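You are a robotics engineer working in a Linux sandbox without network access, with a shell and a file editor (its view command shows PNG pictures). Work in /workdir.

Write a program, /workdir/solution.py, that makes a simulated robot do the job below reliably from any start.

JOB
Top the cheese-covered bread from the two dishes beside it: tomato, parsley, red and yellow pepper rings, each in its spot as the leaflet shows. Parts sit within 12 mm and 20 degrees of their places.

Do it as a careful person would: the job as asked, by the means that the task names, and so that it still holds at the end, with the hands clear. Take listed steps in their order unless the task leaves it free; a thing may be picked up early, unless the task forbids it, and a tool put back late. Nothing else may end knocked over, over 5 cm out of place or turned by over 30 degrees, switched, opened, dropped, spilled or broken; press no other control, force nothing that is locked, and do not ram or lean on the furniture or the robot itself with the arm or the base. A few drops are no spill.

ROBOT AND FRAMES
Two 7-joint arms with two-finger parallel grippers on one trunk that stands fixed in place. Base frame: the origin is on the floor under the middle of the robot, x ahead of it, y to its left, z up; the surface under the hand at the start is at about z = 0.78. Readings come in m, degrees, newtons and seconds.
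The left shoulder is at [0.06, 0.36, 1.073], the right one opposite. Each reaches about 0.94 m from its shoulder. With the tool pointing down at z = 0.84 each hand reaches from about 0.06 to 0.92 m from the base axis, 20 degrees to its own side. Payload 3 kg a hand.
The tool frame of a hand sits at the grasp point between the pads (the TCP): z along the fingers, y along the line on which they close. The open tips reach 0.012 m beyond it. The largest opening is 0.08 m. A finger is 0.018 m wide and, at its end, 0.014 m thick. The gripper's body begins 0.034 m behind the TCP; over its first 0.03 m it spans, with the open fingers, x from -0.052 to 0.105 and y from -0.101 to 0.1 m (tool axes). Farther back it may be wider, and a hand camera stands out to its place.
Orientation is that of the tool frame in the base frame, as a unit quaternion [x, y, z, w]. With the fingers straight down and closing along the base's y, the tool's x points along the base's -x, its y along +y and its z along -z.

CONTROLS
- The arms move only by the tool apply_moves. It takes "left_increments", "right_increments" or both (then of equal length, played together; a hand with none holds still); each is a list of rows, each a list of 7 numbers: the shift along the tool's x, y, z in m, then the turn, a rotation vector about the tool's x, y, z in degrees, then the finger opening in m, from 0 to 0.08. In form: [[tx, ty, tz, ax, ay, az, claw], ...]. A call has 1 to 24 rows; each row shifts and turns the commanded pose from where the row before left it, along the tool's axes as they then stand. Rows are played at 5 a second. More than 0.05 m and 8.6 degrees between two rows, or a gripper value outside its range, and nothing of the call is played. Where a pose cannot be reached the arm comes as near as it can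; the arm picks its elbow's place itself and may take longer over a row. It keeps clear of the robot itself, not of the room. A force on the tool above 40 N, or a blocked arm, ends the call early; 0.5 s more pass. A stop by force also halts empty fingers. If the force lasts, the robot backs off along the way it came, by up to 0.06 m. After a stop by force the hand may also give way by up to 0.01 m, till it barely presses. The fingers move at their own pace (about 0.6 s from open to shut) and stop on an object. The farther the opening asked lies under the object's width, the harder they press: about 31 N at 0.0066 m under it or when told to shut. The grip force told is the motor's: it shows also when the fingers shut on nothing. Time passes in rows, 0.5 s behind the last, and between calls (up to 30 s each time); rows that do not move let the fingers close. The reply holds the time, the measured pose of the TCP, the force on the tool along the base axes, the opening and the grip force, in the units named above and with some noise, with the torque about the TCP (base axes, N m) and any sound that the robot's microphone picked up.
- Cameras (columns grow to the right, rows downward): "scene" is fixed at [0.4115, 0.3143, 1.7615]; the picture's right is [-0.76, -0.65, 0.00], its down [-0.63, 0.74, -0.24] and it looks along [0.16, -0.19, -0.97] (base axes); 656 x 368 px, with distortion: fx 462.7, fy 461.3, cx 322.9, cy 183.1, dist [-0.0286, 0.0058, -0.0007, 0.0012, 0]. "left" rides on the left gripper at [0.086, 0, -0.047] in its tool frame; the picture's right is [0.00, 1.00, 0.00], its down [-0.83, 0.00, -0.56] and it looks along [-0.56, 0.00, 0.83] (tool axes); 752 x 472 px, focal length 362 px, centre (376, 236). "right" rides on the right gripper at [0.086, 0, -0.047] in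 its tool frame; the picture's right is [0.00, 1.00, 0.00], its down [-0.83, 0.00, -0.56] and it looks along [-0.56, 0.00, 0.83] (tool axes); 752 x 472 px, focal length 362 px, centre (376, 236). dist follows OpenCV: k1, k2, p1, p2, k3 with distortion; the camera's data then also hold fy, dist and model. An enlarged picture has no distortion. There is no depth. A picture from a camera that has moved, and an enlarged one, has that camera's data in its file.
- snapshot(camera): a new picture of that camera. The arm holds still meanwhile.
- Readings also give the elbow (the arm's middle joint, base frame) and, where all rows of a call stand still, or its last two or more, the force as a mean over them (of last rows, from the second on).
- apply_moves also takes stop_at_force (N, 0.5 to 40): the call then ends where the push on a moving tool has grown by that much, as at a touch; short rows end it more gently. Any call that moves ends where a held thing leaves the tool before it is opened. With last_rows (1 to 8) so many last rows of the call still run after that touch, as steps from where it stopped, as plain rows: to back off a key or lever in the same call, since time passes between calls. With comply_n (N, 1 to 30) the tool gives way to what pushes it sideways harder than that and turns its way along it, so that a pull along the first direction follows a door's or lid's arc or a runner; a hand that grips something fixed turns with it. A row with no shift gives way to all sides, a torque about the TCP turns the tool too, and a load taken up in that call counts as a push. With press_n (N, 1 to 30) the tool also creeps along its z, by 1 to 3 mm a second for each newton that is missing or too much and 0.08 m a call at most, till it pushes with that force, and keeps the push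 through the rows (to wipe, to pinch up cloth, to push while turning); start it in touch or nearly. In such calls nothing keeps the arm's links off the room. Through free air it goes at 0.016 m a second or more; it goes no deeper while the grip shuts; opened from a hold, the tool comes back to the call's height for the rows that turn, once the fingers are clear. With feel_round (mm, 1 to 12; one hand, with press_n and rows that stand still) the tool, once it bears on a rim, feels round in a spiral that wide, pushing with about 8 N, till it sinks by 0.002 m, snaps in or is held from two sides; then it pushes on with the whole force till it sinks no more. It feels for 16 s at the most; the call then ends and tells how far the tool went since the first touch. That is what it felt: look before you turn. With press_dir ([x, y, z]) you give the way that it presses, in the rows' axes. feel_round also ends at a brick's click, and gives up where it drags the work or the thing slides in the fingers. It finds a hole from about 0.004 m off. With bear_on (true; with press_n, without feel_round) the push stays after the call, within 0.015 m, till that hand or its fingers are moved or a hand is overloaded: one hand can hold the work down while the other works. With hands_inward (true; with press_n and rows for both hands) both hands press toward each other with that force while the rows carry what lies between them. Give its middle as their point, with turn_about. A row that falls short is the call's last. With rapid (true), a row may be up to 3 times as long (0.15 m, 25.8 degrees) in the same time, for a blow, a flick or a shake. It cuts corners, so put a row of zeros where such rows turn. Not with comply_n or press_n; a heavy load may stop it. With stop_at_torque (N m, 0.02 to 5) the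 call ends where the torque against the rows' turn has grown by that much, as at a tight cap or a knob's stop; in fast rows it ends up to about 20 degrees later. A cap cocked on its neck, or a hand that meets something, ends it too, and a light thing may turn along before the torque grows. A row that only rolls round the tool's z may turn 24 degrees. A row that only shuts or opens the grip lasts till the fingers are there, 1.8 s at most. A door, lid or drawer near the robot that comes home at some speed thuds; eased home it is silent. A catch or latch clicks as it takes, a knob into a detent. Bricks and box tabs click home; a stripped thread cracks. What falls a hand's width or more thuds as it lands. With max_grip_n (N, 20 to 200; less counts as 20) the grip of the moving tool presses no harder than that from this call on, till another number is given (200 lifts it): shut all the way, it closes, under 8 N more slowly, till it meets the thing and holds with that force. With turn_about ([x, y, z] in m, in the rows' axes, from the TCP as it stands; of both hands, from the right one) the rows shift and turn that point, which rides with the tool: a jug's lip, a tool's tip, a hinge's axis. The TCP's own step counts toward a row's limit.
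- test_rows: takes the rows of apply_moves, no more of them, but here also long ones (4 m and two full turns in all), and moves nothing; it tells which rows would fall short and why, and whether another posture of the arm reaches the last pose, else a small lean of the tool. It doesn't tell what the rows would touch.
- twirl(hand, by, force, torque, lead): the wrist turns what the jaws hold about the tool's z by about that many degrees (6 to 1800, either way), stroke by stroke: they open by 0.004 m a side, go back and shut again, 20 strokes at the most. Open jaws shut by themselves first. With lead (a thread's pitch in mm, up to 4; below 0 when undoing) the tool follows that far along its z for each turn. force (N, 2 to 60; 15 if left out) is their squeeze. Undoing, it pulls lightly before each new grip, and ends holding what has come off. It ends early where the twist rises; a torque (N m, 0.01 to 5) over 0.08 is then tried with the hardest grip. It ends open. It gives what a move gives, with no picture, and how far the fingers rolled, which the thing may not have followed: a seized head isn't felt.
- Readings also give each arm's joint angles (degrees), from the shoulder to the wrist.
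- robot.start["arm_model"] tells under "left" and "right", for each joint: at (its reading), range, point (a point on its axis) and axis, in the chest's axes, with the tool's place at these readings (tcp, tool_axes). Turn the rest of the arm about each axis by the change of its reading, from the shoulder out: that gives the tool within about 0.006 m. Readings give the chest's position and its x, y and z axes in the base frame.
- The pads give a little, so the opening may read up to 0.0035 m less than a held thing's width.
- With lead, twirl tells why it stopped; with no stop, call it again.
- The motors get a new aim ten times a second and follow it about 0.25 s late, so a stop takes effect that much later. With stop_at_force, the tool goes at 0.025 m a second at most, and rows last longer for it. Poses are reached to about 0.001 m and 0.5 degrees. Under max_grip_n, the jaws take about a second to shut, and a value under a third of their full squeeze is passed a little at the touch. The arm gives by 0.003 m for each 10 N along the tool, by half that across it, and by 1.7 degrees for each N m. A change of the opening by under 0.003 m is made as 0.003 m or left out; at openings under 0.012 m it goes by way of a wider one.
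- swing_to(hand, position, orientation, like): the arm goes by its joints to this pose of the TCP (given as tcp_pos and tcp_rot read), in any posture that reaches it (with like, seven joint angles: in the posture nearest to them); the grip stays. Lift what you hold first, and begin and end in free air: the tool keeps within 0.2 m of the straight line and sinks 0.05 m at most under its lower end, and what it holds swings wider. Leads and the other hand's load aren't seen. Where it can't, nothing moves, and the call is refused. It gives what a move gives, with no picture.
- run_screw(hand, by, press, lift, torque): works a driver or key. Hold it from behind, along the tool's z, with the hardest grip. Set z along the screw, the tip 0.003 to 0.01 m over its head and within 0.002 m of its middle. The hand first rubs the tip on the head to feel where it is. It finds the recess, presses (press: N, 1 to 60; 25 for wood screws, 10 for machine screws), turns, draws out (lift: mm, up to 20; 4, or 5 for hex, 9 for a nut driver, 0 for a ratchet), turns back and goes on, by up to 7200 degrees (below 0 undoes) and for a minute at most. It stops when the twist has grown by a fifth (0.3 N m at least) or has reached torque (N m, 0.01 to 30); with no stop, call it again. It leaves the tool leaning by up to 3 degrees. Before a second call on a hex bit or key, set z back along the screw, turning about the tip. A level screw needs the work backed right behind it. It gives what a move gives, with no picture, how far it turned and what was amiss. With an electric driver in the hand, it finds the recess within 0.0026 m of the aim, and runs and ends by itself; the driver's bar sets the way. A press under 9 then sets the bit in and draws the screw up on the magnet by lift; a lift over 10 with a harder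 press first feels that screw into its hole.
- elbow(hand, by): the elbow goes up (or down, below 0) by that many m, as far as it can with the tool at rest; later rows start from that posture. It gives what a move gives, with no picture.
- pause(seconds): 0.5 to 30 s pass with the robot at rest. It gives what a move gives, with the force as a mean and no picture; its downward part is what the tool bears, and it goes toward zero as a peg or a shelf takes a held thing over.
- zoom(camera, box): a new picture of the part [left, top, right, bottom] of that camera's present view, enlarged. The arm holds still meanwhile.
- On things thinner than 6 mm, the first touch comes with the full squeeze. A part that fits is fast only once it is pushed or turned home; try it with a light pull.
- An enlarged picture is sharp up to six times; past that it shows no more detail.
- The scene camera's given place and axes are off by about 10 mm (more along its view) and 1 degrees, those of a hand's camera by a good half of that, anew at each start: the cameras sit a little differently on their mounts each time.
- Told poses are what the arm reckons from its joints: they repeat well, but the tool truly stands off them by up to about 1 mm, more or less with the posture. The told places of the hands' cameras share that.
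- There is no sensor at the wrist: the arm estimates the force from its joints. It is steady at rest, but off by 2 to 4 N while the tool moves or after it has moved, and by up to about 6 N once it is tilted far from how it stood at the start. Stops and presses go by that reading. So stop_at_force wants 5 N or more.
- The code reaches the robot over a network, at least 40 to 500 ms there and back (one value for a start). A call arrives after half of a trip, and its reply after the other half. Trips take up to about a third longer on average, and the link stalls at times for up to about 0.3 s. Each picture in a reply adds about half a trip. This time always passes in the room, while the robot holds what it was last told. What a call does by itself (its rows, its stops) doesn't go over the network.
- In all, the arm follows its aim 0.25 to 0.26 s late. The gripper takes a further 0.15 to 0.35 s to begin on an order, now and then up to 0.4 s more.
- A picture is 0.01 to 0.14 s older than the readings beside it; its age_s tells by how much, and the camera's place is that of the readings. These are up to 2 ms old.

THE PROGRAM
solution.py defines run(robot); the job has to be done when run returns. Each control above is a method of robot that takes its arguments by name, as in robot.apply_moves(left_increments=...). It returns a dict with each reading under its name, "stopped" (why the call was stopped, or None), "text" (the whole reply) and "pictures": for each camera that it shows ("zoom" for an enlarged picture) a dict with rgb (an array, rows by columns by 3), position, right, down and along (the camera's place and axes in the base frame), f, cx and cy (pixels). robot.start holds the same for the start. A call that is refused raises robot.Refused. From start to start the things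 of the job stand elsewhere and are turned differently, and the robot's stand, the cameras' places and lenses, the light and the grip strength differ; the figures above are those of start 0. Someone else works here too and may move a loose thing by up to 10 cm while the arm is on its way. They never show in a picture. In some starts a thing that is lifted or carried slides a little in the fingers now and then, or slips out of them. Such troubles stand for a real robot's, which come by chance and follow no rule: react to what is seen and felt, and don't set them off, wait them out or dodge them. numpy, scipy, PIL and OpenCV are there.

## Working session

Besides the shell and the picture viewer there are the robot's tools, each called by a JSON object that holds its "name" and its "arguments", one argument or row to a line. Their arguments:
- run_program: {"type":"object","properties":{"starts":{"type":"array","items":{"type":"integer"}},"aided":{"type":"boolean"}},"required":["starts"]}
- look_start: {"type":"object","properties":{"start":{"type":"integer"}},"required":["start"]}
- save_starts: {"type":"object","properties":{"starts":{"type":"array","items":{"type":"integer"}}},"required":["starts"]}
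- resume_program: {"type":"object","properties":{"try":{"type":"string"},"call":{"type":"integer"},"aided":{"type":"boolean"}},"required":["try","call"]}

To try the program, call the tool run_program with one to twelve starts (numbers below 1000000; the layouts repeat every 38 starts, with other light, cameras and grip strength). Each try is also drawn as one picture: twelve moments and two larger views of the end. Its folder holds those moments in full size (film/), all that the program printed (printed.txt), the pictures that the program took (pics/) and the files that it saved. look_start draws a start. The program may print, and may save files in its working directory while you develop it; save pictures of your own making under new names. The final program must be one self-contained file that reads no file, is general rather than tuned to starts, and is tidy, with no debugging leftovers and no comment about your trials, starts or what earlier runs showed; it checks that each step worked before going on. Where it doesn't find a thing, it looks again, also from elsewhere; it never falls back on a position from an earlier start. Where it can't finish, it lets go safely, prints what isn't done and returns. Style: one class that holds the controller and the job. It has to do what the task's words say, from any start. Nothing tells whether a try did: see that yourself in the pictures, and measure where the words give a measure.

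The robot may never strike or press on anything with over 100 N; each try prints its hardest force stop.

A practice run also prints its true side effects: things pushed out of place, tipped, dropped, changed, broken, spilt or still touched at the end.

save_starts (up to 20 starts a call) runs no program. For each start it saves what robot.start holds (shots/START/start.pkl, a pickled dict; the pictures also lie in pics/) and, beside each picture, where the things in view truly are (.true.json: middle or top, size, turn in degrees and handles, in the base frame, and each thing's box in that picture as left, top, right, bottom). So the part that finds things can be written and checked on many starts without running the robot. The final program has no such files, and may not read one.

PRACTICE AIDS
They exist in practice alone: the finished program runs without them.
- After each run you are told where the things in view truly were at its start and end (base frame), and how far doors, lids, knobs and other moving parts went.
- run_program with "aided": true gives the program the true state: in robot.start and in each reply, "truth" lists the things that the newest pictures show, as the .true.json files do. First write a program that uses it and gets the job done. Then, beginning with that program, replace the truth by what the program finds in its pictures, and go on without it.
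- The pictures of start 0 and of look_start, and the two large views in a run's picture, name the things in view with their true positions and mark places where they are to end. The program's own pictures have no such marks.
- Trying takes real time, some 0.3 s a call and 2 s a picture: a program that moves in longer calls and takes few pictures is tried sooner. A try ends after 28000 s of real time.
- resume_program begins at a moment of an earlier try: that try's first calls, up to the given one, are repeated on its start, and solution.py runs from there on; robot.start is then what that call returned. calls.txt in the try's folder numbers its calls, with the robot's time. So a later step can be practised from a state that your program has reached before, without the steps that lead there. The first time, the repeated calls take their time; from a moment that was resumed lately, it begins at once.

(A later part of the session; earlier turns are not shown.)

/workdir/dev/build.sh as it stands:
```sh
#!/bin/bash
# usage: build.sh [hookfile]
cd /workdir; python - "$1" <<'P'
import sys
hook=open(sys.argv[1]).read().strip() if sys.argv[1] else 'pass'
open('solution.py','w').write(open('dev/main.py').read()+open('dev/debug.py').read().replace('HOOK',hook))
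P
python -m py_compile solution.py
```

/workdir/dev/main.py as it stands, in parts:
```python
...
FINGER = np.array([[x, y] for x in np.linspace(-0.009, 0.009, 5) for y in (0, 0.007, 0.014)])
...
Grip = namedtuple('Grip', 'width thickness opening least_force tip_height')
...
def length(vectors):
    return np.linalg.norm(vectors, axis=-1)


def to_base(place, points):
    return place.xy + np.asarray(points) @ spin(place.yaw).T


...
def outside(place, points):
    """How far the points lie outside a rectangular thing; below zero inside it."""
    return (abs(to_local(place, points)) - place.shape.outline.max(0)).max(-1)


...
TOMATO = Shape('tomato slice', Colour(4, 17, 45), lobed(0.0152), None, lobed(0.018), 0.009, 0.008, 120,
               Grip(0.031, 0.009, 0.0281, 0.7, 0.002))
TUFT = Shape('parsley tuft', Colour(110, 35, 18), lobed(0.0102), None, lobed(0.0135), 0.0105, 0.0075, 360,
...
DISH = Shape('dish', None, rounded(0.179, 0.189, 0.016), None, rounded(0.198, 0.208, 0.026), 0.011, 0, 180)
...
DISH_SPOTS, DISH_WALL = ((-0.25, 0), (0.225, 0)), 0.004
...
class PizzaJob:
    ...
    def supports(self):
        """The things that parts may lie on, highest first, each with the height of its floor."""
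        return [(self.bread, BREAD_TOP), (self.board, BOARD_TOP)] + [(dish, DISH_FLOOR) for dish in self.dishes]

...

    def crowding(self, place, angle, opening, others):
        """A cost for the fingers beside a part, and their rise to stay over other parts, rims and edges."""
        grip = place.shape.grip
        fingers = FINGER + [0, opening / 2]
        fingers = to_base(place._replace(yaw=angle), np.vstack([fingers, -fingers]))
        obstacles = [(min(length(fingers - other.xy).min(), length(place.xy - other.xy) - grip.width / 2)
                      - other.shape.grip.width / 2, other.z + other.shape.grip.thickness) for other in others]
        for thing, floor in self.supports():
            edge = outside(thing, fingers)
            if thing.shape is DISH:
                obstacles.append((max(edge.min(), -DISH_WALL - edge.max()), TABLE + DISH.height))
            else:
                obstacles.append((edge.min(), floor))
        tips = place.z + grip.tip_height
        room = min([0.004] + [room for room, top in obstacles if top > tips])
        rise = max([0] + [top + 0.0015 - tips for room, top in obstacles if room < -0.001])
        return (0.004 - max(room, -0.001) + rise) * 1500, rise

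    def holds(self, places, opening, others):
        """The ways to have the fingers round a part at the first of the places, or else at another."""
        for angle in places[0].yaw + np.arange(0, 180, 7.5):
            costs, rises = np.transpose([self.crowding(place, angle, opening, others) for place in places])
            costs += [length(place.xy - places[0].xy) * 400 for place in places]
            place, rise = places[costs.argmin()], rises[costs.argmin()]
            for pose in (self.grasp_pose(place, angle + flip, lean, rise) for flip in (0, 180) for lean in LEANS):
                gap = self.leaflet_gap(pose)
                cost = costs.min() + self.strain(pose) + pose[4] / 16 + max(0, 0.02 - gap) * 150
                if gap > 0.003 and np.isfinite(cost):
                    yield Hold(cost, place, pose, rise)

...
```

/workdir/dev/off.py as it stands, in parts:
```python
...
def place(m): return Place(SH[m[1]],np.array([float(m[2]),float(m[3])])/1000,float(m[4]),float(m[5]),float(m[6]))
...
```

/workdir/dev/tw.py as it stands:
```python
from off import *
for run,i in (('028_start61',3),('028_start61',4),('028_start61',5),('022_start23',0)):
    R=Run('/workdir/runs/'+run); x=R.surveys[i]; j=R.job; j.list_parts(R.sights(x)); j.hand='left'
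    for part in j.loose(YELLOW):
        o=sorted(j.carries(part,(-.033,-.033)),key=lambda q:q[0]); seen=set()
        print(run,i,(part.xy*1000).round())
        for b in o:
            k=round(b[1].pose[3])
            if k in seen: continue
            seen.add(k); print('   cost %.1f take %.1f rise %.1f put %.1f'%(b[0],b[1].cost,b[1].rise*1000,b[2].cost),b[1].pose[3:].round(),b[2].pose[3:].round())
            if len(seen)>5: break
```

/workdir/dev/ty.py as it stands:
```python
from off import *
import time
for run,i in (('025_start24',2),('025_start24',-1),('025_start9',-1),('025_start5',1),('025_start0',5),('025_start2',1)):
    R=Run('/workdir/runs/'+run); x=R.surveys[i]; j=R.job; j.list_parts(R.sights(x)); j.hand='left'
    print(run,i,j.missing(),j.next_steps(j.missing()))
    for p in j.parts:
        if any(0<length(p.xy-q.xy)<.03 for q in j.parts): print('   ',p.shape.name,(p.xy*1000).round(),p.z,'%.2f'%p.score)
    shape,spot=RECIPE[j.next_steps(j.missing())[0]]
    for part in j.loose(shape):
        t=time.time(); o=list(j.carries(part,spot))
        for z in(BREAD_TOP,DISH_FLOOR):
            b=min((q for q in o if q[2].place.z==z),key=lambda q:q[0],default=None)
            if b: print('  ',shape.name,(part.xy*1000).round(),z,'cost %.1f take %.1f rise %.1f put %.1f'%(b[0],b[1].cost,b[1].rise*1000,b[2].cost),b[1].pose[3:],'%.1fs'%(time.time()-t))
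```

```bash
cd /workdir && python - <<'P'
s=open('dev/main.py').read()
a=s.index('    def crowding(self'); b=s.index('    def holds(self')
new='''    def crowding(self, place, angle, opening, others):
        """A cost for the fingers coming close to rims, edges and other parts, and their rise over those parts."""
        grip = place.shape.grip
        fingers = FINGER + [0, opening / 2]
        fingers = to_base(place._replace(yaw=angle), np.vstack([fingers, -fingers]))
        rooms, tips = [0.004], [place.z + grip.tip_height]
        for other in others:
            room = (min(length(fingers - other.xy).min(), length(place.xy - other.xy) - grip.width / 2)
                    - other.shape.grip.width / 2)
            rooms.append(max(room, -0.001))
            if room < -0.001:
                tips.append(other.z + other.shape.grip.thickness + 0.001)
        for thing, floor in self.supports():
            edge = outside(thing, fingers)
            if thing.shape is DISH:
                rooms.append(max(edge.min(), -DISH_WALL - edge.max()))
            elif floor > tips[0]:
                rooms.append(edge.min())
        rise = max(tips) - tips[0]
        return (0.004 - min(rooms) + rise) * 1500, rise

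'''
s=s[:a]+new+s[b:]
s=s.replace("Grip(0.031, 0.009, 0.0281, 0.7, 0.002)","Grip(0.031, 0.009, 0.0284, 0.7, 0.002)")
open('dev/main.py','w').write(s)
P
cd dev && python tw.py; python ty.py; cat debug.py; cat hook_drop.py
```

```text
028_start61 3 [819. -40.]
   cost 17.5 take 12.5 rise 0.0 put 2.2 [-200.   26.] [52. 26.]
   cost 17.5 take 12.7 rise 0.0 put 2.1 [-208.   26.] [44. 26.]
   cost 17.6 take 12.9 rise 0.0 put 4.6 [-171.   26.] [-158.   26.]
   cost 18.2 take 15.5 rise 0.0 put 1.2 [-223.   20.] [-91.  20.]
   cost 18.5 take 13.8 rise 0.0 put 1.9 [-215.   26.] [37. 26.]
   cost 18.6 take 15.2 rise 0.0 put 2.0 [-216.   20.] [-83.  20.]
028_start61 4 [819. -40.]
   cost 19.9 take 14.8 rise 0.0 put 2.2 [-200.   26.] [52. 26.]
   cost 19.9 take 15.0 rise 0.0 put 2.1 [-208.   26.] [45. 26.]
   cost 20.0 take 15.3 rise 0.0 put 4.6 [-170.   26.] [-158.   26.]
   cost 20.5 take 17.8 rise 0.0 put 1.2 [-223.   20.] [-90.  20.]
   cost 20.8 take 16.1 rise 0.0 put 1.9 [-216.   26.] [38. 26.]
   cost 20.9 take 15.6 rise 0.0 put 5.2 [-178.   26.] [-165.   26.]
028_start61 5 [819. -40.]
   cost 16.0 take 11.0 rise 0.0 put 2.2 [-200.   26.] [52. 26.]
   cost 16.0 take 11.1 rise 0.0 put 2.1 [-208.   26.] [45. 26.]
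   cost 16.5 take 11.8 rise 0.0 put 4.6 [-171.   26.] [-158.   26.]
   cost 16.7 take 14.0 rise 0.0 put 1.2 [-223.   20.] [-90.  20.]
   cost 16.7 take 11.7 rise 0.0 put 4.8 [-178.   26.] [-165.   26.]
   cost 17.0 take 12.2 rise 0.0 put 1.9 [-216.   26.] [37. 26.]
022_start23 0 [776.  40.]
   cost 2.0 take 1.7 rise 0.0 put 0.0 [-78.   0.] [-51.   0.]
   cost 2.0 take 1.7 rise 0.0 put 0.0 [-70.   0.] [-44.   0.]
   cost 2.0 take 1.7 rise 0.0 put 0.0 [-63.   0.] [-36.   0.]
   cost 2.0 take 1.7 rise 0.0 put 0.0 [-85.   0.] [-59.   0.]
   cost 2.1 take 1.8 rise 0.0 put 0.0 [-93.   0.] [-66.   0.]
   cost 2.2 take 1.7 rise 0.0 put 0.2 [5. 0.] [31.  0.]
022_start23 0 [819. -38.]
   cost 14.7 take 11.8 rise 0.0 put 2.8 [-171.   26.] [-156.   26.]
   cost 15.0 take 11.5 rise 0.0 put 3.4 [-200.   26.] [-186.   26.]
   cost 15.4 take 12.3 rise 0.0 put 2.9 [-178.   26.] [-164.   26.]
   cost 15.4 take 11.7 rise 0.0 put 3.5 [-208.   26.] [-194.   26.]
   cost 15.9 take 12.5 rise 0.0 put 3.2 [-193.   26.] [-179.   26.]
   cost 16.0 take 12.8 rise 0.0 put 3.1 [-186.   26.] [-172.   26.]
025_start24 2 [2, 3, 4, 5, 6, 7, 8] [2, 3, 4, 5, 6, 7, 8]
    red pepper ring [451. 496.] 0.784 0.68
    yellow pepper ring [468. 495.] 0.784 0.65
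   red pepper ring [451. 496.] 0.814 cost 19.6 take 19.5 rise 8.0 put 0.0 [36.  0.] 0.2s
   red pepper ring [451. 496.] 0.784 cost 31.6 take 19.5 rise 8.0 put 0.0 [36.  0.] 0.2s
025_start24 -1 [2, 4, 7, 8] [7]
    parsley tuft [433. 301.] 0.814 0.84
    red pepper ring [451. 496.] 0.784 0.68
    yellow pepper ring [468. 495.] 0.784 0.67
    tomato slice [437. 290.] 0.814 0.54
   parsley tuft [433. 301.] 0.814 cost 17.3 take 17.3 rise 6.5 put 0.0 [-41.   0.] 0.2s
   parsley tuft [433. 301.] 0.784 cost 29.3 take 17.3 rise 6.5 put 0.0 [-41.   0.] 0.2s
025_start9 -1 [7, 8] [7, 8]
   parsley tuft [390. 322.] 0.814 cost 20.9 take 17.8 rise 6.5 put 3.1 [-3.  0.] 0.2s
   parsley tuft [390. 322.] 0.784 cost 32.9 take 17.8 rise 6.5 put 0.0 [-18.   0.] 0.2s
025_start5 1 [0, 1, 2, 3, 4, 5, 6, 7, 8] [0, 1, 2, 3, 4, 5, 6, 7, 8]
   tomato slice [499. -34.] 0.814 cost 17.1 take 16.8 rise 0.0 put 0.0 [51.45973351  0.        ] 0.2s
   tomato slice [499. -34.] 0.784 cost 29.3 take 16.7 rise 0.0 put 0.4 [-128.54026649    0.        ] 0.2s
025_start0 5 [8] [8]
   parsley tuft [427.  10.] 0.814 cost 32.4 take 23.0 rise 0.0 put 9.3 [-46.   0.] 0.2s
   parsley tuft [427.  10.] 0.784 cost 22.0 take 0.5 rise 0.0 put 0.1 [-128.5    0. ] 0.2s
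025_start2 1 [0, 1, 2, 3, 4, 5, 6, 7, 8] [0, 1, 2, 3, 4, 5, 6, 7, 8]
   tomato slice [ 512. -207.] 0.814 cost 1.0 take 0.6 rise 0.0 put 0.4 [40.38396912  0.        ] 0.2s
   tomato slice [ 512. -207.] 0.784 cost 12.7 take 0.4 rise 0.0 put 0.2 [-132.11603088    0.        ] 0.2s


import builtins, pickle, time, traceback
LOG = open('log.txt', 'w')
def log(*a): builtins.print(*a, file=LOG, flush=True)
def print(*a): builtins.print(*a); log('>>', *a)
def fmt(p): return '%s %s y%.0f z%.3f s%.2f' % (p.shape.name[:6], (p.xy * 1000).round(1), p.yaw, p.z, p.score)
np.set_printoptions(precision=3, suppress=True, linewidth=200)
class Spy:
    def __init__(s, r): s.r = r; s.n = 0; s.tests = 0
    def __getattr__(s, k):
        v = getattr(s.r, k)
        if k in ('start', 'Refused'): return v
        def f(**a):
            s.n += 1; o = v(**a)
            if k == 'test_rows':
                s.tests += 1
                if 'short' in o['text']: log('      no:', o['text'][o['text'].find('short'):][:150])
            if o.get('stopped'): log('      STOP', s.n, o['stopped'])
            return o
        return f
class Debug(PizzaJob):
    def survey(s):
        log('survey call', s.robot.n, 't', s.readings['clock'], s.hand); super().survey()
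        for p in [s.bread, s.board, s.leaflet] + s.dishes + s.parts: log('    ', fmt(p), (to_local(s.bread, p.xy) * 1000).round(1), round(wrap(p.yaw - s.bread.yaw, p.shape.period)))
    def calibrate(s):
        super().calibrate(); log('  mount', s.mounts[s.hand][:3] * 1000, np.degrees(s.mounts[s.hand][3:]))
    def look_down(s, *a, **k):
        v = super().look_down(*a, **k); log('   view', s.robot.n, s.pose()); return v
    def plan(s, shape, spot):
        log(shape.name, spot, 'call', s.robot.n, 't', s.readings['clock'])
        w, a, b = super().plan(shape, spot)
        log('   take %.1f' % a.cost, 'rise %.1f' % (a.rise * 1000), 'STAGE' if b.place.z < .8 else '', a.pose, 'put %.1f' % b.cost, b.pose, 'shift', ((to_local(s.bread, b.place.xy) - spot) * 1000).round(), 'tests', s.robot.tests, '| was', fmt(a.place)); return w, a, b
    def set_fingers(s, o):
        super().set_fingers(o); log('     ask %.2f gap %.1f F %.1f' % (o * 1000, s.reading('finger_gap') * 1000, s.reading('grip_force')))
    def lower(s, p):
        super().lower(p); log('     down', ((s.pose() - p)[:3] * 1000).round(1), s.reading('ft_force'))
    def check_load(s, v, put):
        p = super().check_load(v, put); log('     load F %.1f' % s.reading('grip_force'), None if p is None else ((p - put.pose)[:3] * 1000).round(1)); return p
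    def lay(s, shape, spot, slack):
        global measure
        m = measure
        def spy(view, part, search):
            r = m(view, part, search); search != 0.008 and log('     saw', s.robot.n, fmt(r), 'diff', ((r.xy - part.xy) * 1000).round(1), round(wrap(r.yaw - part.yaw, r.shape.period))); return r
        measure = spy
        try: super().lay(shape, spot, slack)
        finally: measure = m
    low = (9, None)
    def play(s, rows, **o):
        r = super().play(rows, **o)
        if s.leaflet:
            p = s.pose(); w = p[:3] - 0.207 * tool_axes(p)[:, 2]; e = np.array(s.reading('elbow'))
            pts = np.vstack([np.linspace(SHOULDER[s.hand], e, 8), np.linspace(e, w, 10)])
            g = np.array([[*to_base(s.leaflet, (x, 0.134 * u)), TABLE + 0.265 * u] for x in np.linspace(-.21, .21, 15) for u in np.linspace(0, 1, 8)])
            d = length(pts[:, None] - g).min()
            if d < s.low[0]: s.low = (d, s.robot.n, p, e)
        return r
    HOOK
def run(robot):
    j = Debug(Spy(robot))
    try: j.run()
    except Exception: log(traceback.format_exc()); raise
    finally: log('arm to leaflet', j.low); log('end call', j.robot.n, 't', j.readings['clock'], 'tests', j.robot.tests); pickle.dump((j.mounts, j.whites), open('cams.pkl', 'wb'))
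    count = 0
    def deliver(s, take, put):
        s.count += 1
        rng = np.random.default_rng(int(s.robot.start['left_tcp_pos'][0] * 1e4 + s.bread.xy[1] * 1e3) + s.count)
        if s.count in (1, 4, 8, 11):
            a, b = s.carry_way(take, put); u = rng.uniform(0.15, 0.98)
            s.move([a], step=0.015); s.move([a + u * (b - a)], step=0.025)
            log('   DROP at', s.pose(), to_local(s.bread, s.pose()[:2]))
            o = s.opening; s.set_fingers(o + 0.008); s.set_fingers(o)
        super().deliver(take, put)
```

```bash
cd /workdir && dev/build.sh && cat dev/tx.py && cd dev && timeout 500 python tx.py 2>&1 | tail -50
```

```text
from off import *
def fits(view,tuft):
    green = next(tints(*top_view(view, tuft.xy, tuft.z + 0.006, 70, 0.0002), TUFT.colour))
    reach = cv2.warpPolar(green, (70, 360), (70, 70), 70, cv2.INTER_LINEAR).sum(1)
    w=np.ones(37); w[:3]=(0,0,.25); R=np.fft.rfft(reach)[:37]; L=np.fft.rfft(LEAVES); out=[]
    for l in (L.conj(),L):
        c=np.fft.irfft(l*R*w,360)*180/np.sqrt((abs(L)**2*w).sum()*(abs(R)**2*w).sum()); out+=[c.argmax(),c.max()]
    return out+[abs(R[2])/360*.2,abs(R[0])/360*.1+7]
if __name__=='__main__':
  for k in (0,9,24,5,3):
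    R=Run(f'/workdir/runs/026_start{k}'); x=R.surveys[-1]; v=R.view(x['zooms'][0],x['hand'])
    for p in x['things']:
        if p.shape is TUFT and p.z>.8: print(k,(p.xy*1000).round(),'up %d %.2f  mirrored %d %.2f oval %.2f r %.1f'%tuple(fits(v,p)))
0 [518. 105.] up 226 0.80  mirrored 65 0.44 oval 0.59 r 10.4
0 [583. 104.] up 221 0.77  mirrored 31 0.37 oval 0.65 r 10.7
0 [518.  41.] up 213 0.34  mirrored 184 0.64 oval 0.55 r 10.6
0 [581.  41.] up 222 0.51  mirrored 353 0.34 oval 0.36 r 10.9
9 [341. 291.] up 271 0.63  mirrored 110 0.51 oval 0.57 r 10.3
9 [387. 336.] up 259 0.44  mirrored 229 0.67 oval 0.55 r 10.5
9 [387. 245.] up 270 0.62  mirrored 108 0.63 oval 0.79 r 10.6
9 [434. 291.] up 269 0.54  mirrored 109 0.50 oval 0.39 r 10.8
24 [391. 291.] up 267 0.65  mirrored 106 0.52 oval 0.57 r 10.3
24 [439. 334.] up 268 0.44  mirrored 236 0.69 oval 0.43 r 10.6
24 [436. 244.] up 268 0.68  mirrored 107 0.66 oval 0.62 r 10.7
24 [483. 287.] up 267 0.51  mirrored 108 0.53 oval 0.32 r 10.9
5 [589. 106.] up 224 0.78  mirrored 193 0.45 oval 0.69 r 10.4
5 [653. 102.] up 224 0.78  mirrored 197 0.46 oval 0.69 r 10.7
5 [646.  43.] up 223 0.69  mirrored 355 0.32 oval 0.59 r 10.8
5 [595.  38.] up 242 0.46  mirrored 231 0.50 oval 1.81 r 9.2
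3 [ 518. -105.] up 225 0.84  mirrored 193 0.43 oval 0.74 r 10.4
3 [ 575. -106.] up 219 0.43  mirrored 58 0.47 oval 0.35 r 10.5
3 [ 581. -170.] up 222 0.60  mirrored 356 0.39 oval 0.50 r 10.8
```

{"name": "run_program", "arguments": {
  "starts": [23,61,99,137,54,92]
}}

```text
start 23: the program ran to its end; ended at 362 s after 203 calls; force stops 0; side effects: none; picture: runs/032_start23/film.png
truly, at the start (base frame, m): red pepper ring middle [0.798, 0.084, 0.788], turned -111.0 degrees; red pepper ring middle [0.839, 0.01, 0.788], turned 135.0 degrees; yellow pepper ring middle [0.818, -0.037, 0.788], turned 91.0 degrees; yellow pepper ring middle [0.775, 0.04, 0.788], turned -40.0 degrees; curly parsley tuft middle [0.46, -0.245, 0.791], turned -85.0 degrees; curly parsley tuft middle [0.381, -0.318, 0.791], turned -143.0 degrees; curly parsley tuft middle [0.514, -0.297, 0.791], turned -175.0 degrees; curly parsley tuft middle [0.437, -0.368, 0.791], turned 111.0 degrees; cherry tomato slice middle [0.474, -0.33, 0.788], turned -156.0 degrees; square garnish dish middle [0.448, -0.308, 0.785], turned -136.0 degrees; pizza leaflet middle [0.686, -0.396, 0.913], turned -133.0 degrees; cheese-covered bread middle [0.62, -0.139, 0.805], turned -135.0 degrees; small pizza board middle [0.62, -0.139, 0.788], turned -135.0 degrees
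truly, at the end (base frame, m): red pepper ring middle [0.666, -0.142, 0.818], turned -136.0 degrees; red pepper ring middle [0.573, -0.136, 0.818], turned 103.0 degrees; yellow pepper ring middle [0.623, -0.086, 0.818], turned 98.0 degrees; yellow pepper ring middle [0.62, -0.186, 0.818], turned -16.0 degrees; curly parsley tuft middle [0.589, -0.108, 0.821], turned -134.0 degrees; curly parsley tuft middle [0.651, -0.173, 0.821], turned -134.0 degrees; curly parsley tuft middle [0.588, -0.172, 0.821], turned -133.0 degrees; curly parsley tuft middle [0.652, -0.106, 0.821], turned -131.0 degrees; cherry tomato slice middle [0.619, -0.139, 0.818], turned -140.0 degrees
The bread is topped as the leaflet shows.

start 61: the program ran to its end; ended at 382 s after 265 calls; force stops 0; side effects: none; picture: runs/032_start61/film.png
truly, at the start (base frame, m): red pepper ring middle [0.798, 0.084, 0.788], turned -111.0 degrees; red pepper ring middle [0.839, 0.011, 0.788], turned 135.0 degrees; yellow pepper ring middle [0.818, -0.037, 0.788], turned 91.0 degrees; yellow pepper ring middle [0.775, 0.04, 0.788], turned -40.0 degrees; curly parsley tuft middle [0.46, -0.244, 0.791], turned -85.0 degrees; curly parsley tuft middle [0.381, -0.318, 0.791], turned -143.0 degrees; curly parsley tuft middle [0.514, -0.297, 0.791], turned -175.0 degrees; curly parsley tuft middle [0.437, -0.368, 0.791], turned 111.0 degrees; cherry tomato slice middle [0.474, -0.33, 0.788], turned -156.0 degrees; pizza leaflet middle [0.686, -0.396, 0.913], turned -133.0 degrees; square garnish dish middle [0.448, -0.307, 0.785], turned -136.0 degrees; cheese-covered bread middle [0.62, -0.139, 0.805], turned -135.0 degrees; small pizza board middle [0.62, -0.139, 0.788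], turned -135.0 degrees
truly, at the end (base frame, m): red pepper ring middle [0.667, -0.141, 0.818], turned -135.0 degrees; red pepper ring middle [0.573, -0.136, 0.818], turned 103.0 degrees; yellow pepper ring middle [0.623, -0.087, 0.818], turned 103.0 degrees; yellow pepper ring middle [0.621, -0.186, 0.818], turned -15.0 degrees; curly parsley tuft middle [0.588, -0.106, 0.821], turned -136.0 degrees; curly parsley tuft middle [0.651, -0.172, 0.821], turned -131.0 degrees; curly parsley tuft middle [0.652, -0.106, 0.821], turned -134.0 degrees; curly parsley tuft middle [0.586, -0.168, 0.821], turned -137.0 degrees; cherry tomato slice middle [0.618, -0.139, 0.818], turned -139.0 degrees
The bread is topped as the leaflet shows.

start 99: the program ran to its end; ended at 265 s after 182 calls; force stops 0; side effects: none; picture: runs/032_start99/film.png
truly, at the start (base frame, m): red pepper ring middle [0.798, 0.084, 0.788], turned -111.0 degrees; red pepper ring middle [0.839, 0.011, 0.788], turned 135.0 degrees; yellow pepper ring middle [0.818, -0.037, 0.788], turned 91.0 degrees; yellow pepper ring middle [0.775, 0.04, 0.788], turned -40.0 degrees; curly parsley tuft middle [0.46, -0.244, 0.791], turned -85.0 degrees; curly parsley tuft middle [0.381, -0.318, 0.791], turned -143.0 degrees; curly parsley tuft middle [0.514, -0.297, 0.791], turned -175.0 degrees; curly parsley tuft middle [0.437, -0.368, 0.791], turned 111.0 degrees; cherry tomato slice middle [0.474, -0.33, 0.788], turned -156.0 degrees; pizza leaflet middle [0.686, -0.396, 0.913], turned -133.0 degrees; square garnish dish middle [0.448, -0.307, 0.785], turned -136.0 degrees; cheese-covered bread middle [0.62, -0.139, 0.805], turned -135.0 degrees; small pizza board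 middle [0.62, -0.139, 0.788], turned -135.0 degrees
truly, at the end (base frame, m): red pepper ring middle [0.667, -0.14, 0.818], turned -134.0 degrees; red pepper ring middle [0.575, -0.138, 0.818], turned 105.0 degrees; yellow pepper ring middle [0.622, -0.088, 0.818], turned 105.0 degrees; yellow pepper ring middle [0.624, -0.187, 0.818], turned -19.0 degrees; curly parsley tuft middle [0.59, -0.105, 0.821], turned -135.0 degrees; curly parsley tuft middle [0.652, -0.17, 0.821], turned -135.0 degrees; curly parsley tuft middle [0.588, -0.172, 0.821], turned -134.0 degrees; curly parsley tuft middle [0.648, -0.111, 0.821], turned -135.0 degrees; cherry tomato slice middle [0.621, -0.139, 0.818], turned -138.0 degrees
The bread is topped as the leaflet shows.

start 137: the program ran to its end; ended at 253 s after 179 calls; force stops 0; side effects: none; picture: runs/032_start137/film.png
truly, at the start (base frame, m): red pepper ring middle [0.798, 0.084, 0.788], turned -111.0 degrees; red pepper ring middle [0.839, 0.011, 0.788], turned 135.0 degrees; yellow pepper ring middle [0.818, -0.037, 0.788], turned 91.0 degrees; yellow pepper ring middle [0.775, 0.04, 0.788], turned -40.0 degrees; curly parsley tuft middle [0.46, -0.244, 0.791], turned -85.0 degrees; curly parsley tuft middle [0.381, -0.318, 0.791], turned -143.0 degrees; curly parsley tuft middle [0.514, -0.297, 0.791], turned -175.0 degrees; curly parsley tuft middle [0.437, -0.368, 0.791], turned 111.0 degrees; cherry tomato slice middle [0.474, -0.33, 0.788], turned -156.0 degrees; square garnish dish middle [0.448, -0.307, 0.785], turned -136.0 degrees; pizza leaflet middle [0.686, -0.396, 0.913], turned -133.0 degrees; cheese-covered bread middle [0.62, -0.139, 0.805], turned -135.0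 degrees; small pizza board middle [0.62, -0.139, 0.788], turned -135.0 degrees
truly, at the end (base frame, m): red pepper ring middle [0.667, -0.141, 0.818], turned -130.0 degrees; red pepper ring middle [0.573, -0.137, 0.818], turned 108.0 degrees; yellow pepper ring middle [0.625, -0.088, 0.818], turned 102.0 degrees; yellow pepper ring middle [0.621, -0.186, 0.818], turned -16.0 degrees; curly parsley tuft middle [0.588, -0.107, 0.821], turned -136.0 degrees; curly parsley tuft middle [0.651, -0.172, 0.821], turned -136.0 degrees; curly parsley tuft middle [0.589, -0.171, 0.821], turned -134.0 degrees; curly parsley tuft middle [0.65, -0.113, 0.821], turned -131.0 degrees; cherry tomato slice middle [0.619, -0.139, 0.818], turned -140.0 degrees
The bread is topped as the leaflet shows.

start 54: the program ran to its end; ended at 302 s after 175 calls; force stops 0; side effects: none; picture: runs/032_start54/film.png
truly, at the start (base frame, m): red pepper ring middle [0.756, 0.277, 0.788], turned -111.0 degrees; red pepper ring middle [0.797, 0.203, 0.788], turned 135.0 degrees; yellow pepper ring middle [0.776, 0.156, 0.788], turned 91.0 degrees; yellow pepper ring middle [0.734, 0.233, 0.788], turned -40.0 degrees; curly parsley tuft middle [0.421, -0.049, 0.791], turned -82.0 degrees; curly parsley tuft middle [0.346, -0.126, 0.791], turned -140.0 degrees; curly parsley tuft middle [0.478, -0.098, 0.791], turned -172.0 degrees; curly parsley tuft middle [0.404, -0.173, 0.791], turned 114.0 degrees; cherry tomato slice middle [0.44, -0.134, 0.788], turned -153.0 degrees; pizza leaflet middle [0.655, -0.229, 0.913], turned -134.0 degrees; cheese-covered bread middle [0.585, 0.038, 0.805], turned -135.0 degrees; square garnish dish middle [0.412, -0.112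, 0.785], turned -133.0 degrees; small pizza board middle [0.585, 0.038, 0.788], turned -135.0 degrees; green pepper ring middle [0.712, 0.183, 0.788], turned -162.0 degrees; square pepper dish middle [0.767, 0.216, 0.785], turned -114.0 degrees; green pepper ring middle [0.821, 0.248, 0.788], turned 147.0 degrees
truly, at the end (base frame, m): red pepper ring middle [0.631, 0.037, 0.818], turned -135.0 degrees; red pepper ring middle [0.539, 0.04, 0.818], turned 104.0 degrees; yellow pepper ring middle [0.585, -0.009, 0.818], turned 103.0 degrees; yellow pepper ring middle [0.587, 0.085, 0.818], turned -15.0 degrees; curly parsley tuft middle [0.617, 0.07, 0.821], turned -137.0 degrees; curly parsley tuft middle [0.554, 0.07, 0.821], turned -136.0 degrees; curly parsley tuft middle [0.618, 0.007, 0.821], turned -136.0 degrees; curly parsley tuft middle [0.553, 0.005, 0.821], turned -137.0 degrees; cherry tomato slice middle [0.585, 0.038, 0.818], turned -138.0 degrees
The bread is topped as the leaflet shows.

start 92: the program ran to its end; ended at 259 s after 171 calls; force stops 0; side effects: none; picture: runs/032_start92/film.png
truly, at the start (base frame, m): red pepper ring middle [0.756, 0.277, 0.788], turned -111.0 degrees; red pepper ring middle [0.797, 0.203, 0.788], turned 135.0 degrees; yellow pepper ring middle [0.776, 0.156, 0.788], turned 91.0 degrees; yellow pepper ring middle [0.734, 0.233, 0.788], turned -40.0 degrees; curly parsley tuft middle [0.346, -0.126, 0.791], turned -140.0 degrees; curly parsley tuft middle [0.478, -0.098, 0.791], turned -172.0 degrees; curly parsley tuft middle [0.404, -0.173, 0.791], turned 114.0 degrees; cherry tomato slice middle [0.44, -0.134, 0.788], turned -153.0 degrees; pizza leaflet middle [0.655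, -0.229, 0.913], turned -134.0 degrees; green pepper ring middle [0.712, 0.183, 0.788], turned -162.0 degrees; cheese-covered bread middle [0.585, 0.037, 0.805], turned -135.0 degrees; square pepper dish middle [0.767, 0.216, 0.785], turned -114.0 degrees; small pizza board middle [0.585, 0.037, 0.788], turned -135.0 degrees; square garnish dish middle [0.412, -0.112, 0.785], turned -133.0 degrees; green pepper ring middle [0.821, 0.248, 0.788], turned 147.0 degrees
truly, at the end (base frame, m): red pepper ring middle [0.63, 0.035, 0.818], turned -135.0 degrees; red pepper ring middle [0.538, 0.039, 0.818], turned 104.0 degrees; yellow pepper ring middle [0.585, 0.084, 0.818], turned 103.0 degrees; yellow pepper ring middle [0.585, -0.009, 0.818], turned -15.0 degrees; curly parsley tuft middle [0.616, 0.069, 0.821], turned -135.0 degrees; curly parsley tuft middle [0.554, 0.07, 0.821], turned -135.0 degrees; curly parsley tuft middle [0.618, 0.004, 0.821], turned -134.0 degrees; curly parsley tuft middle [0.553, 0.004, 0.821], turned -136.0 degrees; cherry tomato slice middle [0.585, 0.037, 0.818], turned -138.0 degrees
The bread is topped as the leaflet shows.
```

```bash
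cd /workdir; for k in 23 61 99 137 54 92; do echo == $k; grep -E ">>|STOP" runs/032_start$k/log.txt | cut -c1-160; grep -E "take (1[0-9]|[89]|2[0-9])\." runs/032_start$k/log.txt | cut -c1-150; done; grep -n "yellow pepper ring (-0.033" -A22 runs/032_start61/log.txt | cut -c1-170
```

```text
== 23
      STOP 43 stopped in row 1 (left hand): the held thing left the tool; the commanded pose is now the measured one
      STOP 86 stopped in row 1 (left hand): the held thing left the tool; the commanded pose is now the measured one
>> The bread is topped as the leaflet shows.
   take 11.2 rise 0.0  [   0.812   -0.039    0.801 -170.5     26.   ] put 5.2 [   0.616   -0.089    0.831 -159.      26.   ] shift [-4. -4.] tests 17 
== 61
>> The bread is topped as the leaflet shows.
   take 12.6 rise 0.0  [   0.812   -0.04     0.801 -170.5     26.   ] put 4.6 [   0.616   -0.09     0.831 -158.5     26.   ] shift [-4. -2.] tests 16 
   take 9.2 rise 0.0  [ 0.654 -0.17   0.829 27.     0.   ] put 11.3 [   0.651   -0.168    0.829 -105.       0.   ] shift [-2.  4.] tests 24 | was pars
   take 9.3 rise 0.0  [   0.652   -0.17     0.829 -123.5      0.   ] put 9.5 [ 0.645 -0.168  0.829  6.     0.   ] shift [2. 0.] tests 28 | was parsle 
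   take 9.3 rise 0.0  [   0.646   -0.169    0.831 -165.      12.   ] put 7.9 [   0.649   -0.172    0.831 -151.      12.   ] shift [0. 6.] tests 32 | w
== 99
      STOP 41 stopped in row 1 (left hand): the held thing left the tool; the commanded pose is now the measured one
      STOP 103 stopped in row 1 (left hand): the held thing left the tool; the commanded pose is now the measured one
>> The bread is topped as the leaflet shows.
   take 11.4 rise 0.0  [   0.814   -0.038    0.801 -170.5     26.   ] put 4.8 [   0.617   -0.09     0.831 -157.      26.   ] shift [-4. -2.] tests 20 
   take 8.9 rise 0.0  [   0.514   -0.293    0.801 -251.      12.   ] put 7.3 [   0.587   -0.17     0.831 -209.5     12.   ] shift [ 6. -0.] tests 24 |
== 137
      STOP 44 stopped in row 1 (left hand): the held thing left the tool; the commanded pose is now the measured one
      STOP 102 stopped in row 1 (left hand): the held thing left the tool; the commanded pose is now the measured one
>> The bread is topped as the leaflet shows.
   take 11.7 rise 0.0  [   0.813   -0.04     0.801 -167.      26.   ] put 4.3 [   0.619   -0.093    0.831 -151.5     26.   ] shift [-4. -0.] tests 17 
== 54
      STOP 41 stopped in row 1 (left hand): the held thing left the tool; the commanded pose is now the measured one
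>> The bread is topped as the leaflet shows.
== 92
      STOP 41 stopped in row 1 (left hand): the held thing left the tool; the commanded pose is now the measured one
>> The bread is topped as the leaflet shows.
67:yellow pepper ring (-0.033, -0.033) call 91 t 128.1
68-      no: short: row 1, 2, 3 (row 1: the arm is stretched; short by 0.03 m and 13.0 degrees; another posture of the arm reaches the last pose)
69-   take 12.6 rise 0.0  [   0.812   -0.04     0.801 -170.5     26.   ] put 4.6 [   0.616   -0.09     0.831 -158.5     26.   ] shift [-4. -2.] tests 16 | was yellow [818
70-     saw 96 yellow [817.8 -38.3] y92 z0.784 s0.85 diff [-0.4  0.4] 0
71-     down [-0.4  0.1 -0.4] [-0.2, -0.5, 1.2]
72-     ask 31.46 gap 31.8 F 1.2
73-     saw 102 yellow [623.4 -87.8] y104 z0.838 s0.84 diff [1.2 0. ] 0
74-     load F 0.7 [0. 0. 1.]
75-     down [ 0.6 -0.1 -0. ] [0.4, 0.8, 1.7]
76-     ask 35.00 gap 34.7 F 0.0
77-     saw 107 yellow [623.2 -88.9] y100 z0.814 s0.85 diff [ 1.2 -0.8] -4
78-parsley tuft (0, 0.0395) call 107 t 152.5
79-   take 0.4 rise 0.0  [   0.381   -0.318    0.799 -143.       0.   ] put 8.2 [   0.651   -0.172    0.829 -136.       0.   ] shift [0. 6.] tests 17 | was parsle [ 381.3
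80-     saw 110 parsle [ 381.3 -317.5] y217 z0.784 s0.86 diff [0.  0.4] 0
81-     down [ 0.1  0.6 -1. ] [0.7, 0.6, 1.8]
82-     ask 20.99 gap 20.6 F 0.0
83-     ask 29.00 gap 28.7 F 0.0
84-     ask 19.99 gap 20.3 F 1.0
85-     ask 29.00 gap 29.4 F 0.1
86-     ask 18.69 gap 19.6 F 2.5
87-     saw 120 parsle [ 649.6 -173.4] y224 z0.838 s0.81 diff [-1.2 -1.6] 0
88-     load F 3.2 [0. 0. 1.]
89-     down [0.9 0.1 0.6] [1.2, 1.6, 2.7]
```

View /workdir/runs/032_start61/film.png

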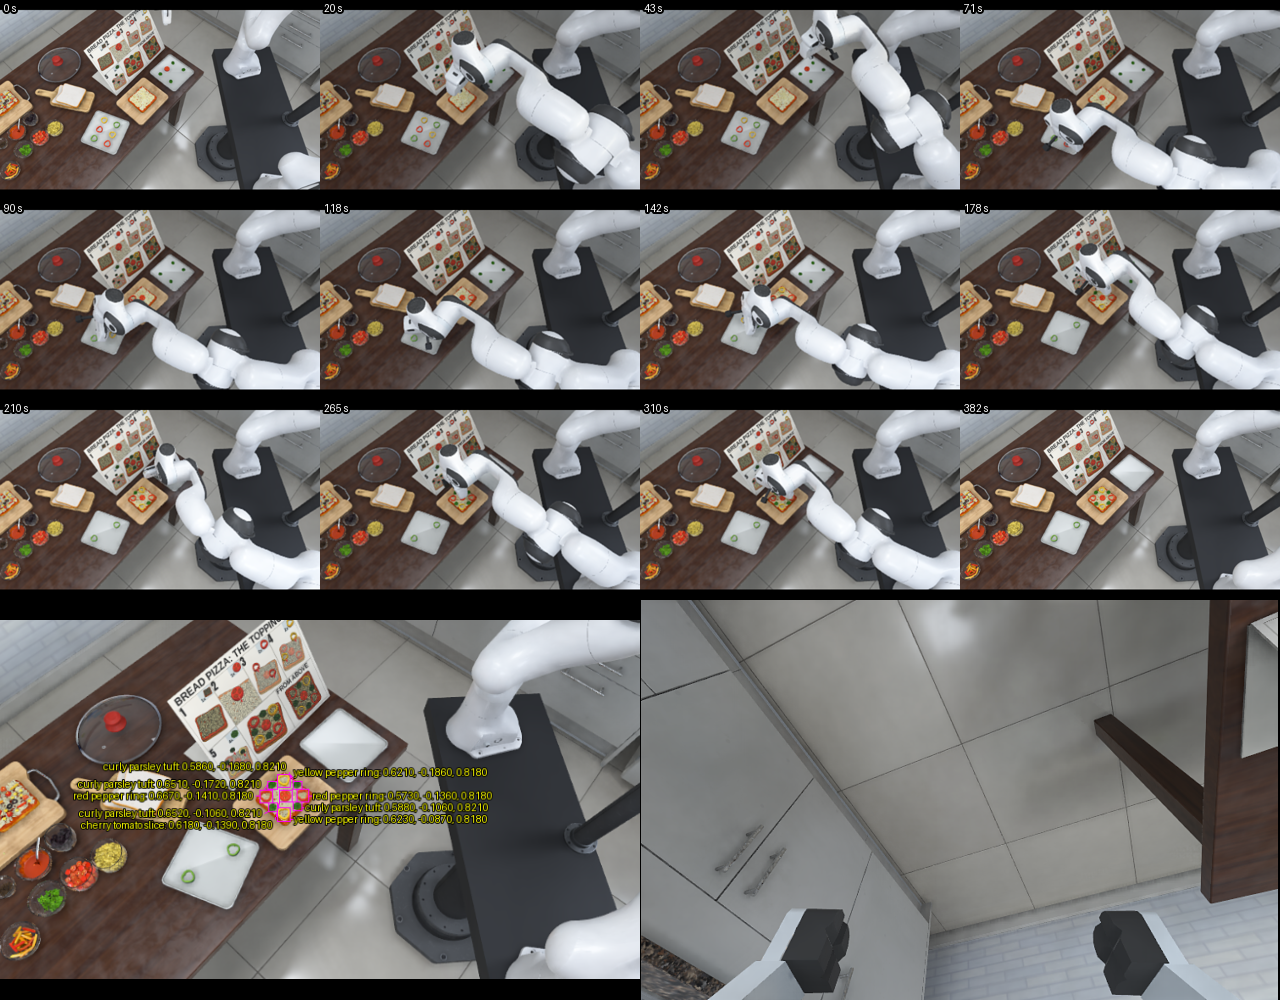

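```bash
cd /workdir && sed -n '78,230p' runs/032_start61/log.txt | grep -vE "view|ask|no:|down|load" | cut -c1-210; cat dev/tz.py
```

```text
parsley tuft (0, 0.0395) call 107 t 152.5
   take 0.4 rise 0.0  [   0.381   -0.318    0.799 -143.       0.   ] put 8.2 [   0.651   -0.172    0.829 -136.       0.   ] shift [0. 6.] tests 17 | was parsle [ 381.3 -317.9] y217 z0.784 s0.83
     saw 110 parsle [ 381.3 -317.5] y217 z0.784 s0.86 diff [0.  0.4] 0
     saw 120 parsle [ 649.6 -173.4] y224 z0.838 s0.81 diff [-1.2 -1.6] 0
     saw 125 parsle [ 654.5 -169.3] y224 z0.814 s0.82 diff [3.2 2.4] 0
parsley tuft (0, -0.0395) call 125 t 177.9
   take 0.0 rise 0.0  [  0.46   -0.245   0.799 -85.      0.   ] put 3.1 [   0.588   -0.106    0.829 -136.       0.   ] shift [-0. -6.] tests 18 | was parsle [ 460.  -244.6] y275 z0.784 s0.85
     saw 128 parsle [ 460.  -243.8] y275 z0.784 s0.86 diff [0.  0.8] 0
     saw 138 parsle [ 589.5 -107. ] y224 z0.838 s0.76 diff [ 0.4 -0.4] 0
     saw 143 parsle [ 589.3 -106.3] y224 z0.814 s0.80 diff [1.2 0. ] 0
parsley tuft (-0.04, 0) call 143 t 201.5
   take 6.7 rise 0.0  [   0.513   -0.295    0.801 -252.      12.   ] put 6.8 [   0.651   -0.106    0.831 -211.      12.   ] shift [-6. -0.] tests 19 | was parsle [ 514.1 -297. ] y183 z0.784 s0.84
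     saw 146 parsle [ 514.1 -297.8] y183 z0.784 s0.85 diff [ 0.  -0.8] 0
     saw 152 parsle [ 653.9 -107.6] y224 z0.837 s0.76 diff [ 1.2 -1.2] 0
     saw 157 parsle [ 652.  -107.8] y224 z0.814 s0.82 diff [-0.8 -0.8] 0
parsley tuft (0.04, 0) call 157 t 222.6
   take 5.2 rise 0.0  [   0.435   -0.368    0.801 -188.      12.   ] put 9.3 [  0.586  -0.169   0.831 -76.     12.   ] shift [ 4. -4.] tests 20 | was parsle [ 437.  -368.2] y112 z0.784 s0.87
     saw 160 parsle [ 437.4 -368.6] y112 z0.784 s0.82 diff [ 0.4 -0.4] 0
     saw 166 parsle [ 584.4 -166.6] y224 z0.838 s0.77 diff [ 0.4 -0.4] 0
     saw 171 parsle [ 585.7 -167.5] y224 z0.814 s0.81 diff [ 0.4 -0.8] 0
survey call 171 t 243.0 left
     bread [ 619. -139.] y225 z0.796 s0.39 [0. 0.] 0
     board [ 619. -139.] y45 z0.780 s0.61 [0. 0.] 0
     leafle [ 616.  -328.8] y228 z0.780 s0.73 [136.4 132.1] 3
     dish [809.5  22.7] y66 z0.780 s0.81 [-249.    20.4] 21
     dish [ 447.8 -307.3] y45 z0.780 s0.84 [240.  -2.] 0
     green  [754.6  -9.9] y80 z0.784 s0.86 [-187.2    4.6] -25
     tomato [ 619.4 -139.5] y-17 z0.814 s0.86 [0.  0.6] -2
     parsle [ 588.7 -106.8] y221 z0.814 s0.81 [ -1.4 -44.2] -4
     yellow [623.2 -88.8] y100 z0.814 s0.85 [-38.5 -32.5] -5
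     red pe [ 573.  -137.6] y104 z0.814 s0.80 [ 31.5 -33.5] -1
     parsle [ 586.3 -168.1] y220 z0.814 s0.83 [43.7 -2.6] -5
     yellow [ 620.4 -185.7] y104 z0.814 s0.83 [32.1 34. ] -1
     parsle [ 651.  -106.8] y222 z0.814 s0.81 [-45.4  -0.2] -3
     green  [863.8  54.3] y28 z0.784 s0.85 [-309.8   36.5] 43
     red pe [ 667.  -139.5] y104 z0.814 s0.82 [-33.6  34.3] -1
     parsle [ 653.7 -170. ] y357 z0.814 s0.81 [-2.6 46.5] 132
parsley tuft (0, 0.0395) call 183 t 257.3
   take 9.2 rise 0.0  [ 0.654 -0.17   0.829 27.     0.   ] put 11.3 [   0.651   -0.168    0.829 -105.       0.   ] shift [-2.  4.] tests 24 | was parsle [ 653.7 -170. ] y357 z0.814 s0.81
     saw 186 parsle [ 652.5 -170.8] y357 z0.814 s0.82 diff [-1.2 -0.8] 0
     saw 194 parsle [ 651.7 -171.6] y225 z0.838 s0.82 diff [ 0.  -2.4] 0
     saw 199 parsle [ 652.  -169.1] y225 z0.814 s0.83 diff [ 0.8 -0.8] 0
survey call 199 t 284.6 left
     bread [ 619.7 -138.3] y224 z0.796 s0.42 [0. 0.] 0
     board [ 619.7 -138.3] y45 z0.780 s0.60 [0. 0.] 2
     leafle [ 611.3 -336.8] y228 z0.780 s0.74 [142.8 138.2] 4
     dish [809.5  22.7] y66 z0.780 s0.78 [-248.5   13.9] 22
     dish [ 447.8 -307.3] y45 z0.780 s0.87 [241.    4.3] 2
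     yellow [623.2 -89.4] y100 z0.814 s0.84 [-36.2 -33.1] -4
     tomato [ 619.  -139.8] y-17 z0.814 s0.86 [1.5 0.6] 0
     green  [754.2 -10.1] y80 z0.784 s0.85 [-185.8   -0.4] -24
     parsle [ 588.7 -107.2] y222 z0.814 s0.80 [  1.1 -43.9] -2
     green  [863.4  54.1] y28 z0.784 s0.85 [-309.2   28.3] 44
     parsle [ 651.4 -107.2] y223 z0.814 s0.80 [-44.4  -0.7] 0
     red pe [ 572.8 -138.4] y104 z0.814 s0.79 [ 34.1 -32.2] 0
     red pe [ 667.1 -139.9] y108 z0.814 s0.83 [-33.3  33.8] 4
     parsle [ 586.  -168.5] y224 z0.814 s0.81 [45.2 -1.3] 0
     yellow [ 620.3 -186.5] y104 z0.814 s0.84 [32.7 35.4] 0
     parsle [ 651.9 -169.9] y94 z0.814 s0.83 [-1.7 45.1] -130
parsley tuft (0, 0.0395) call 211 t 298.7
   take 9.3 rise 0.0  [   0.652   -0.17     0.829 -123.5      0.   ] put 9.5 [ 0.645 -0.168  0.829  6.     0.   ] shift [2. 0.] tests 28 | was parsle [ 651.9 -169.9] y94 z0.814 s0.83
     saw 214 parsle [ 651.9 -169.1] y94 z0.814 s0.83 diff [0.  0.8] 0
     saw 224 parsle [ 646.1 -168.5] y224 z0.838 s0.78 diff [ 0.4 -0.4] 0
     saw 231 parsle [ 647.  -168.3] y224 z0.814 s0.84 diff [1.6 0. ] 0
survey call 231 t 329.9 left
     bread [ 619.7 -138.3] y224 z0.796 s0.41 [0. 0.] 0
     board [ 619.7 -140.3] y45 z0.780 s0.59 [1.4 1.4] 1
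     leafle [ 614.  -334.1] y228 z0.780 s0.73 [140.2 136.9] 4
     dish [809.5  22.7] y66 z0.780 s0.81 [-248.4   16.1] 22
     dish [ 447.8 -307.3] y45 z0.780 s0.87 [241.    2.2] 1
     green  [754.2  -9.8] y80 z0.784 s0.86 [-186.    1.] -24
     tomato [ 618.7 -139. ] y-17 z0.814 s0.86 [ 1.1 -0.2] -1
     yellow [623.5 -88.9] y100 z0.814 s0.83 [-37.  -32.9] -4
     parsle [ 588.6 -106.9] y222 z0.814 s0.80 [  0.6 -44.2] -2
     red pe [ 573.3 -138. ] y104 z0.814 s0.80 [ 33.2 -32.4] 0
     parsle [ 586.5 -168.3] y222 z0.814 s0.81 [44.7 -1.5] -2
     green  [863.9  54.3] y28 z0.784 s0.85 [-309.4   31. ] 44
     parsle [ 651.7 -106.9] y221 z0.814 s0.80 [-44.8  -0.4] -3
     red pe [ 666.9 -138.6] y108 z0.814 s0.82 [-33.8  33. ] 4
     yellow [ 620.6 -185.9] y104 z0.814 s0.80 [32.4 34.9] 0
     parsle [ 648.9 -168.3] y210 z0.814 s0.81 [-0.2 41.8] -14
parsley tuft (0, 0.0395) call 243 t 343.2
   take 9.3 rise 0.0  [   0.646   -0.169    0.831 -165.      12.   ] put 7.9 [   0.649   -0.172    0.831 -151.      12.   ] shift [0. 6.] tests 32 | was parsle [ 648.9 -168.3] y210 z0.814 s0.81
     saw 246 parsle [ 649.3 -167.9] y210 z0.814 s0.83 diff [0.4 0.4] 0
     saw 252 parsle [ 652.8 -171. ] y224 z0.838 s0.74 diff [1.2 0.8] 0
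     saw 258 parsle [ 651.3 -171. ] y224 z0.814 s0.84 diff [0. 0.] 0
survey call 258 t 365.7 left
     bread [ 619.  -138.3] y225 z0.796 s0.39 [0. 0.] 0
     board [ 619.  -138.3] y45 z0.780 s0.59 [0. 0.] 0
     leafle [ 614.  -332.1] y228 z0.780 s0.73 [140.6 133.5] 3
     dish [809.5  22.7] y66 z0.780 s0.81 [-248.5   20.9] 21
     dish [ 447.8 -307.3] y45 z0.780 s0.87 [240.5  -1.5] 0
     tomato [ 618.5 -138.7] y-17 z0.814 s0.86 [ 0.6 -0.1] -2
     parsle [ 588.7 -106.7] y221 z0.814 s0.82 [ -1.  -43.8] -4
import sys; sys.path.insert(0,'/workdir/dev')
from off import *
# usage: tz.py run:survey:zoomindex ...
ims=[]
for a in sys.argv[1:]:
    run,i,z=a.split(':'); r=Run('runs/'+run); x=r.surveys[int(i)]; n=x['zooms'][int(z)]
    im=np.ascontiguousarray(loadpic(r.pm[n])["rgb"][...,::-1]); cv2.putText(im,a,(5,20),0,.6,(255,0,255),2); ims.append(cv2.resize(im,(600,377)))
while len(ims)%2: ims.append(ims[0]*0)
cv2.imwrite('dev/a.png',np.vstack([np.hstack(ims[i:i+2]) for i in range(0,len(ims),2)]))
```

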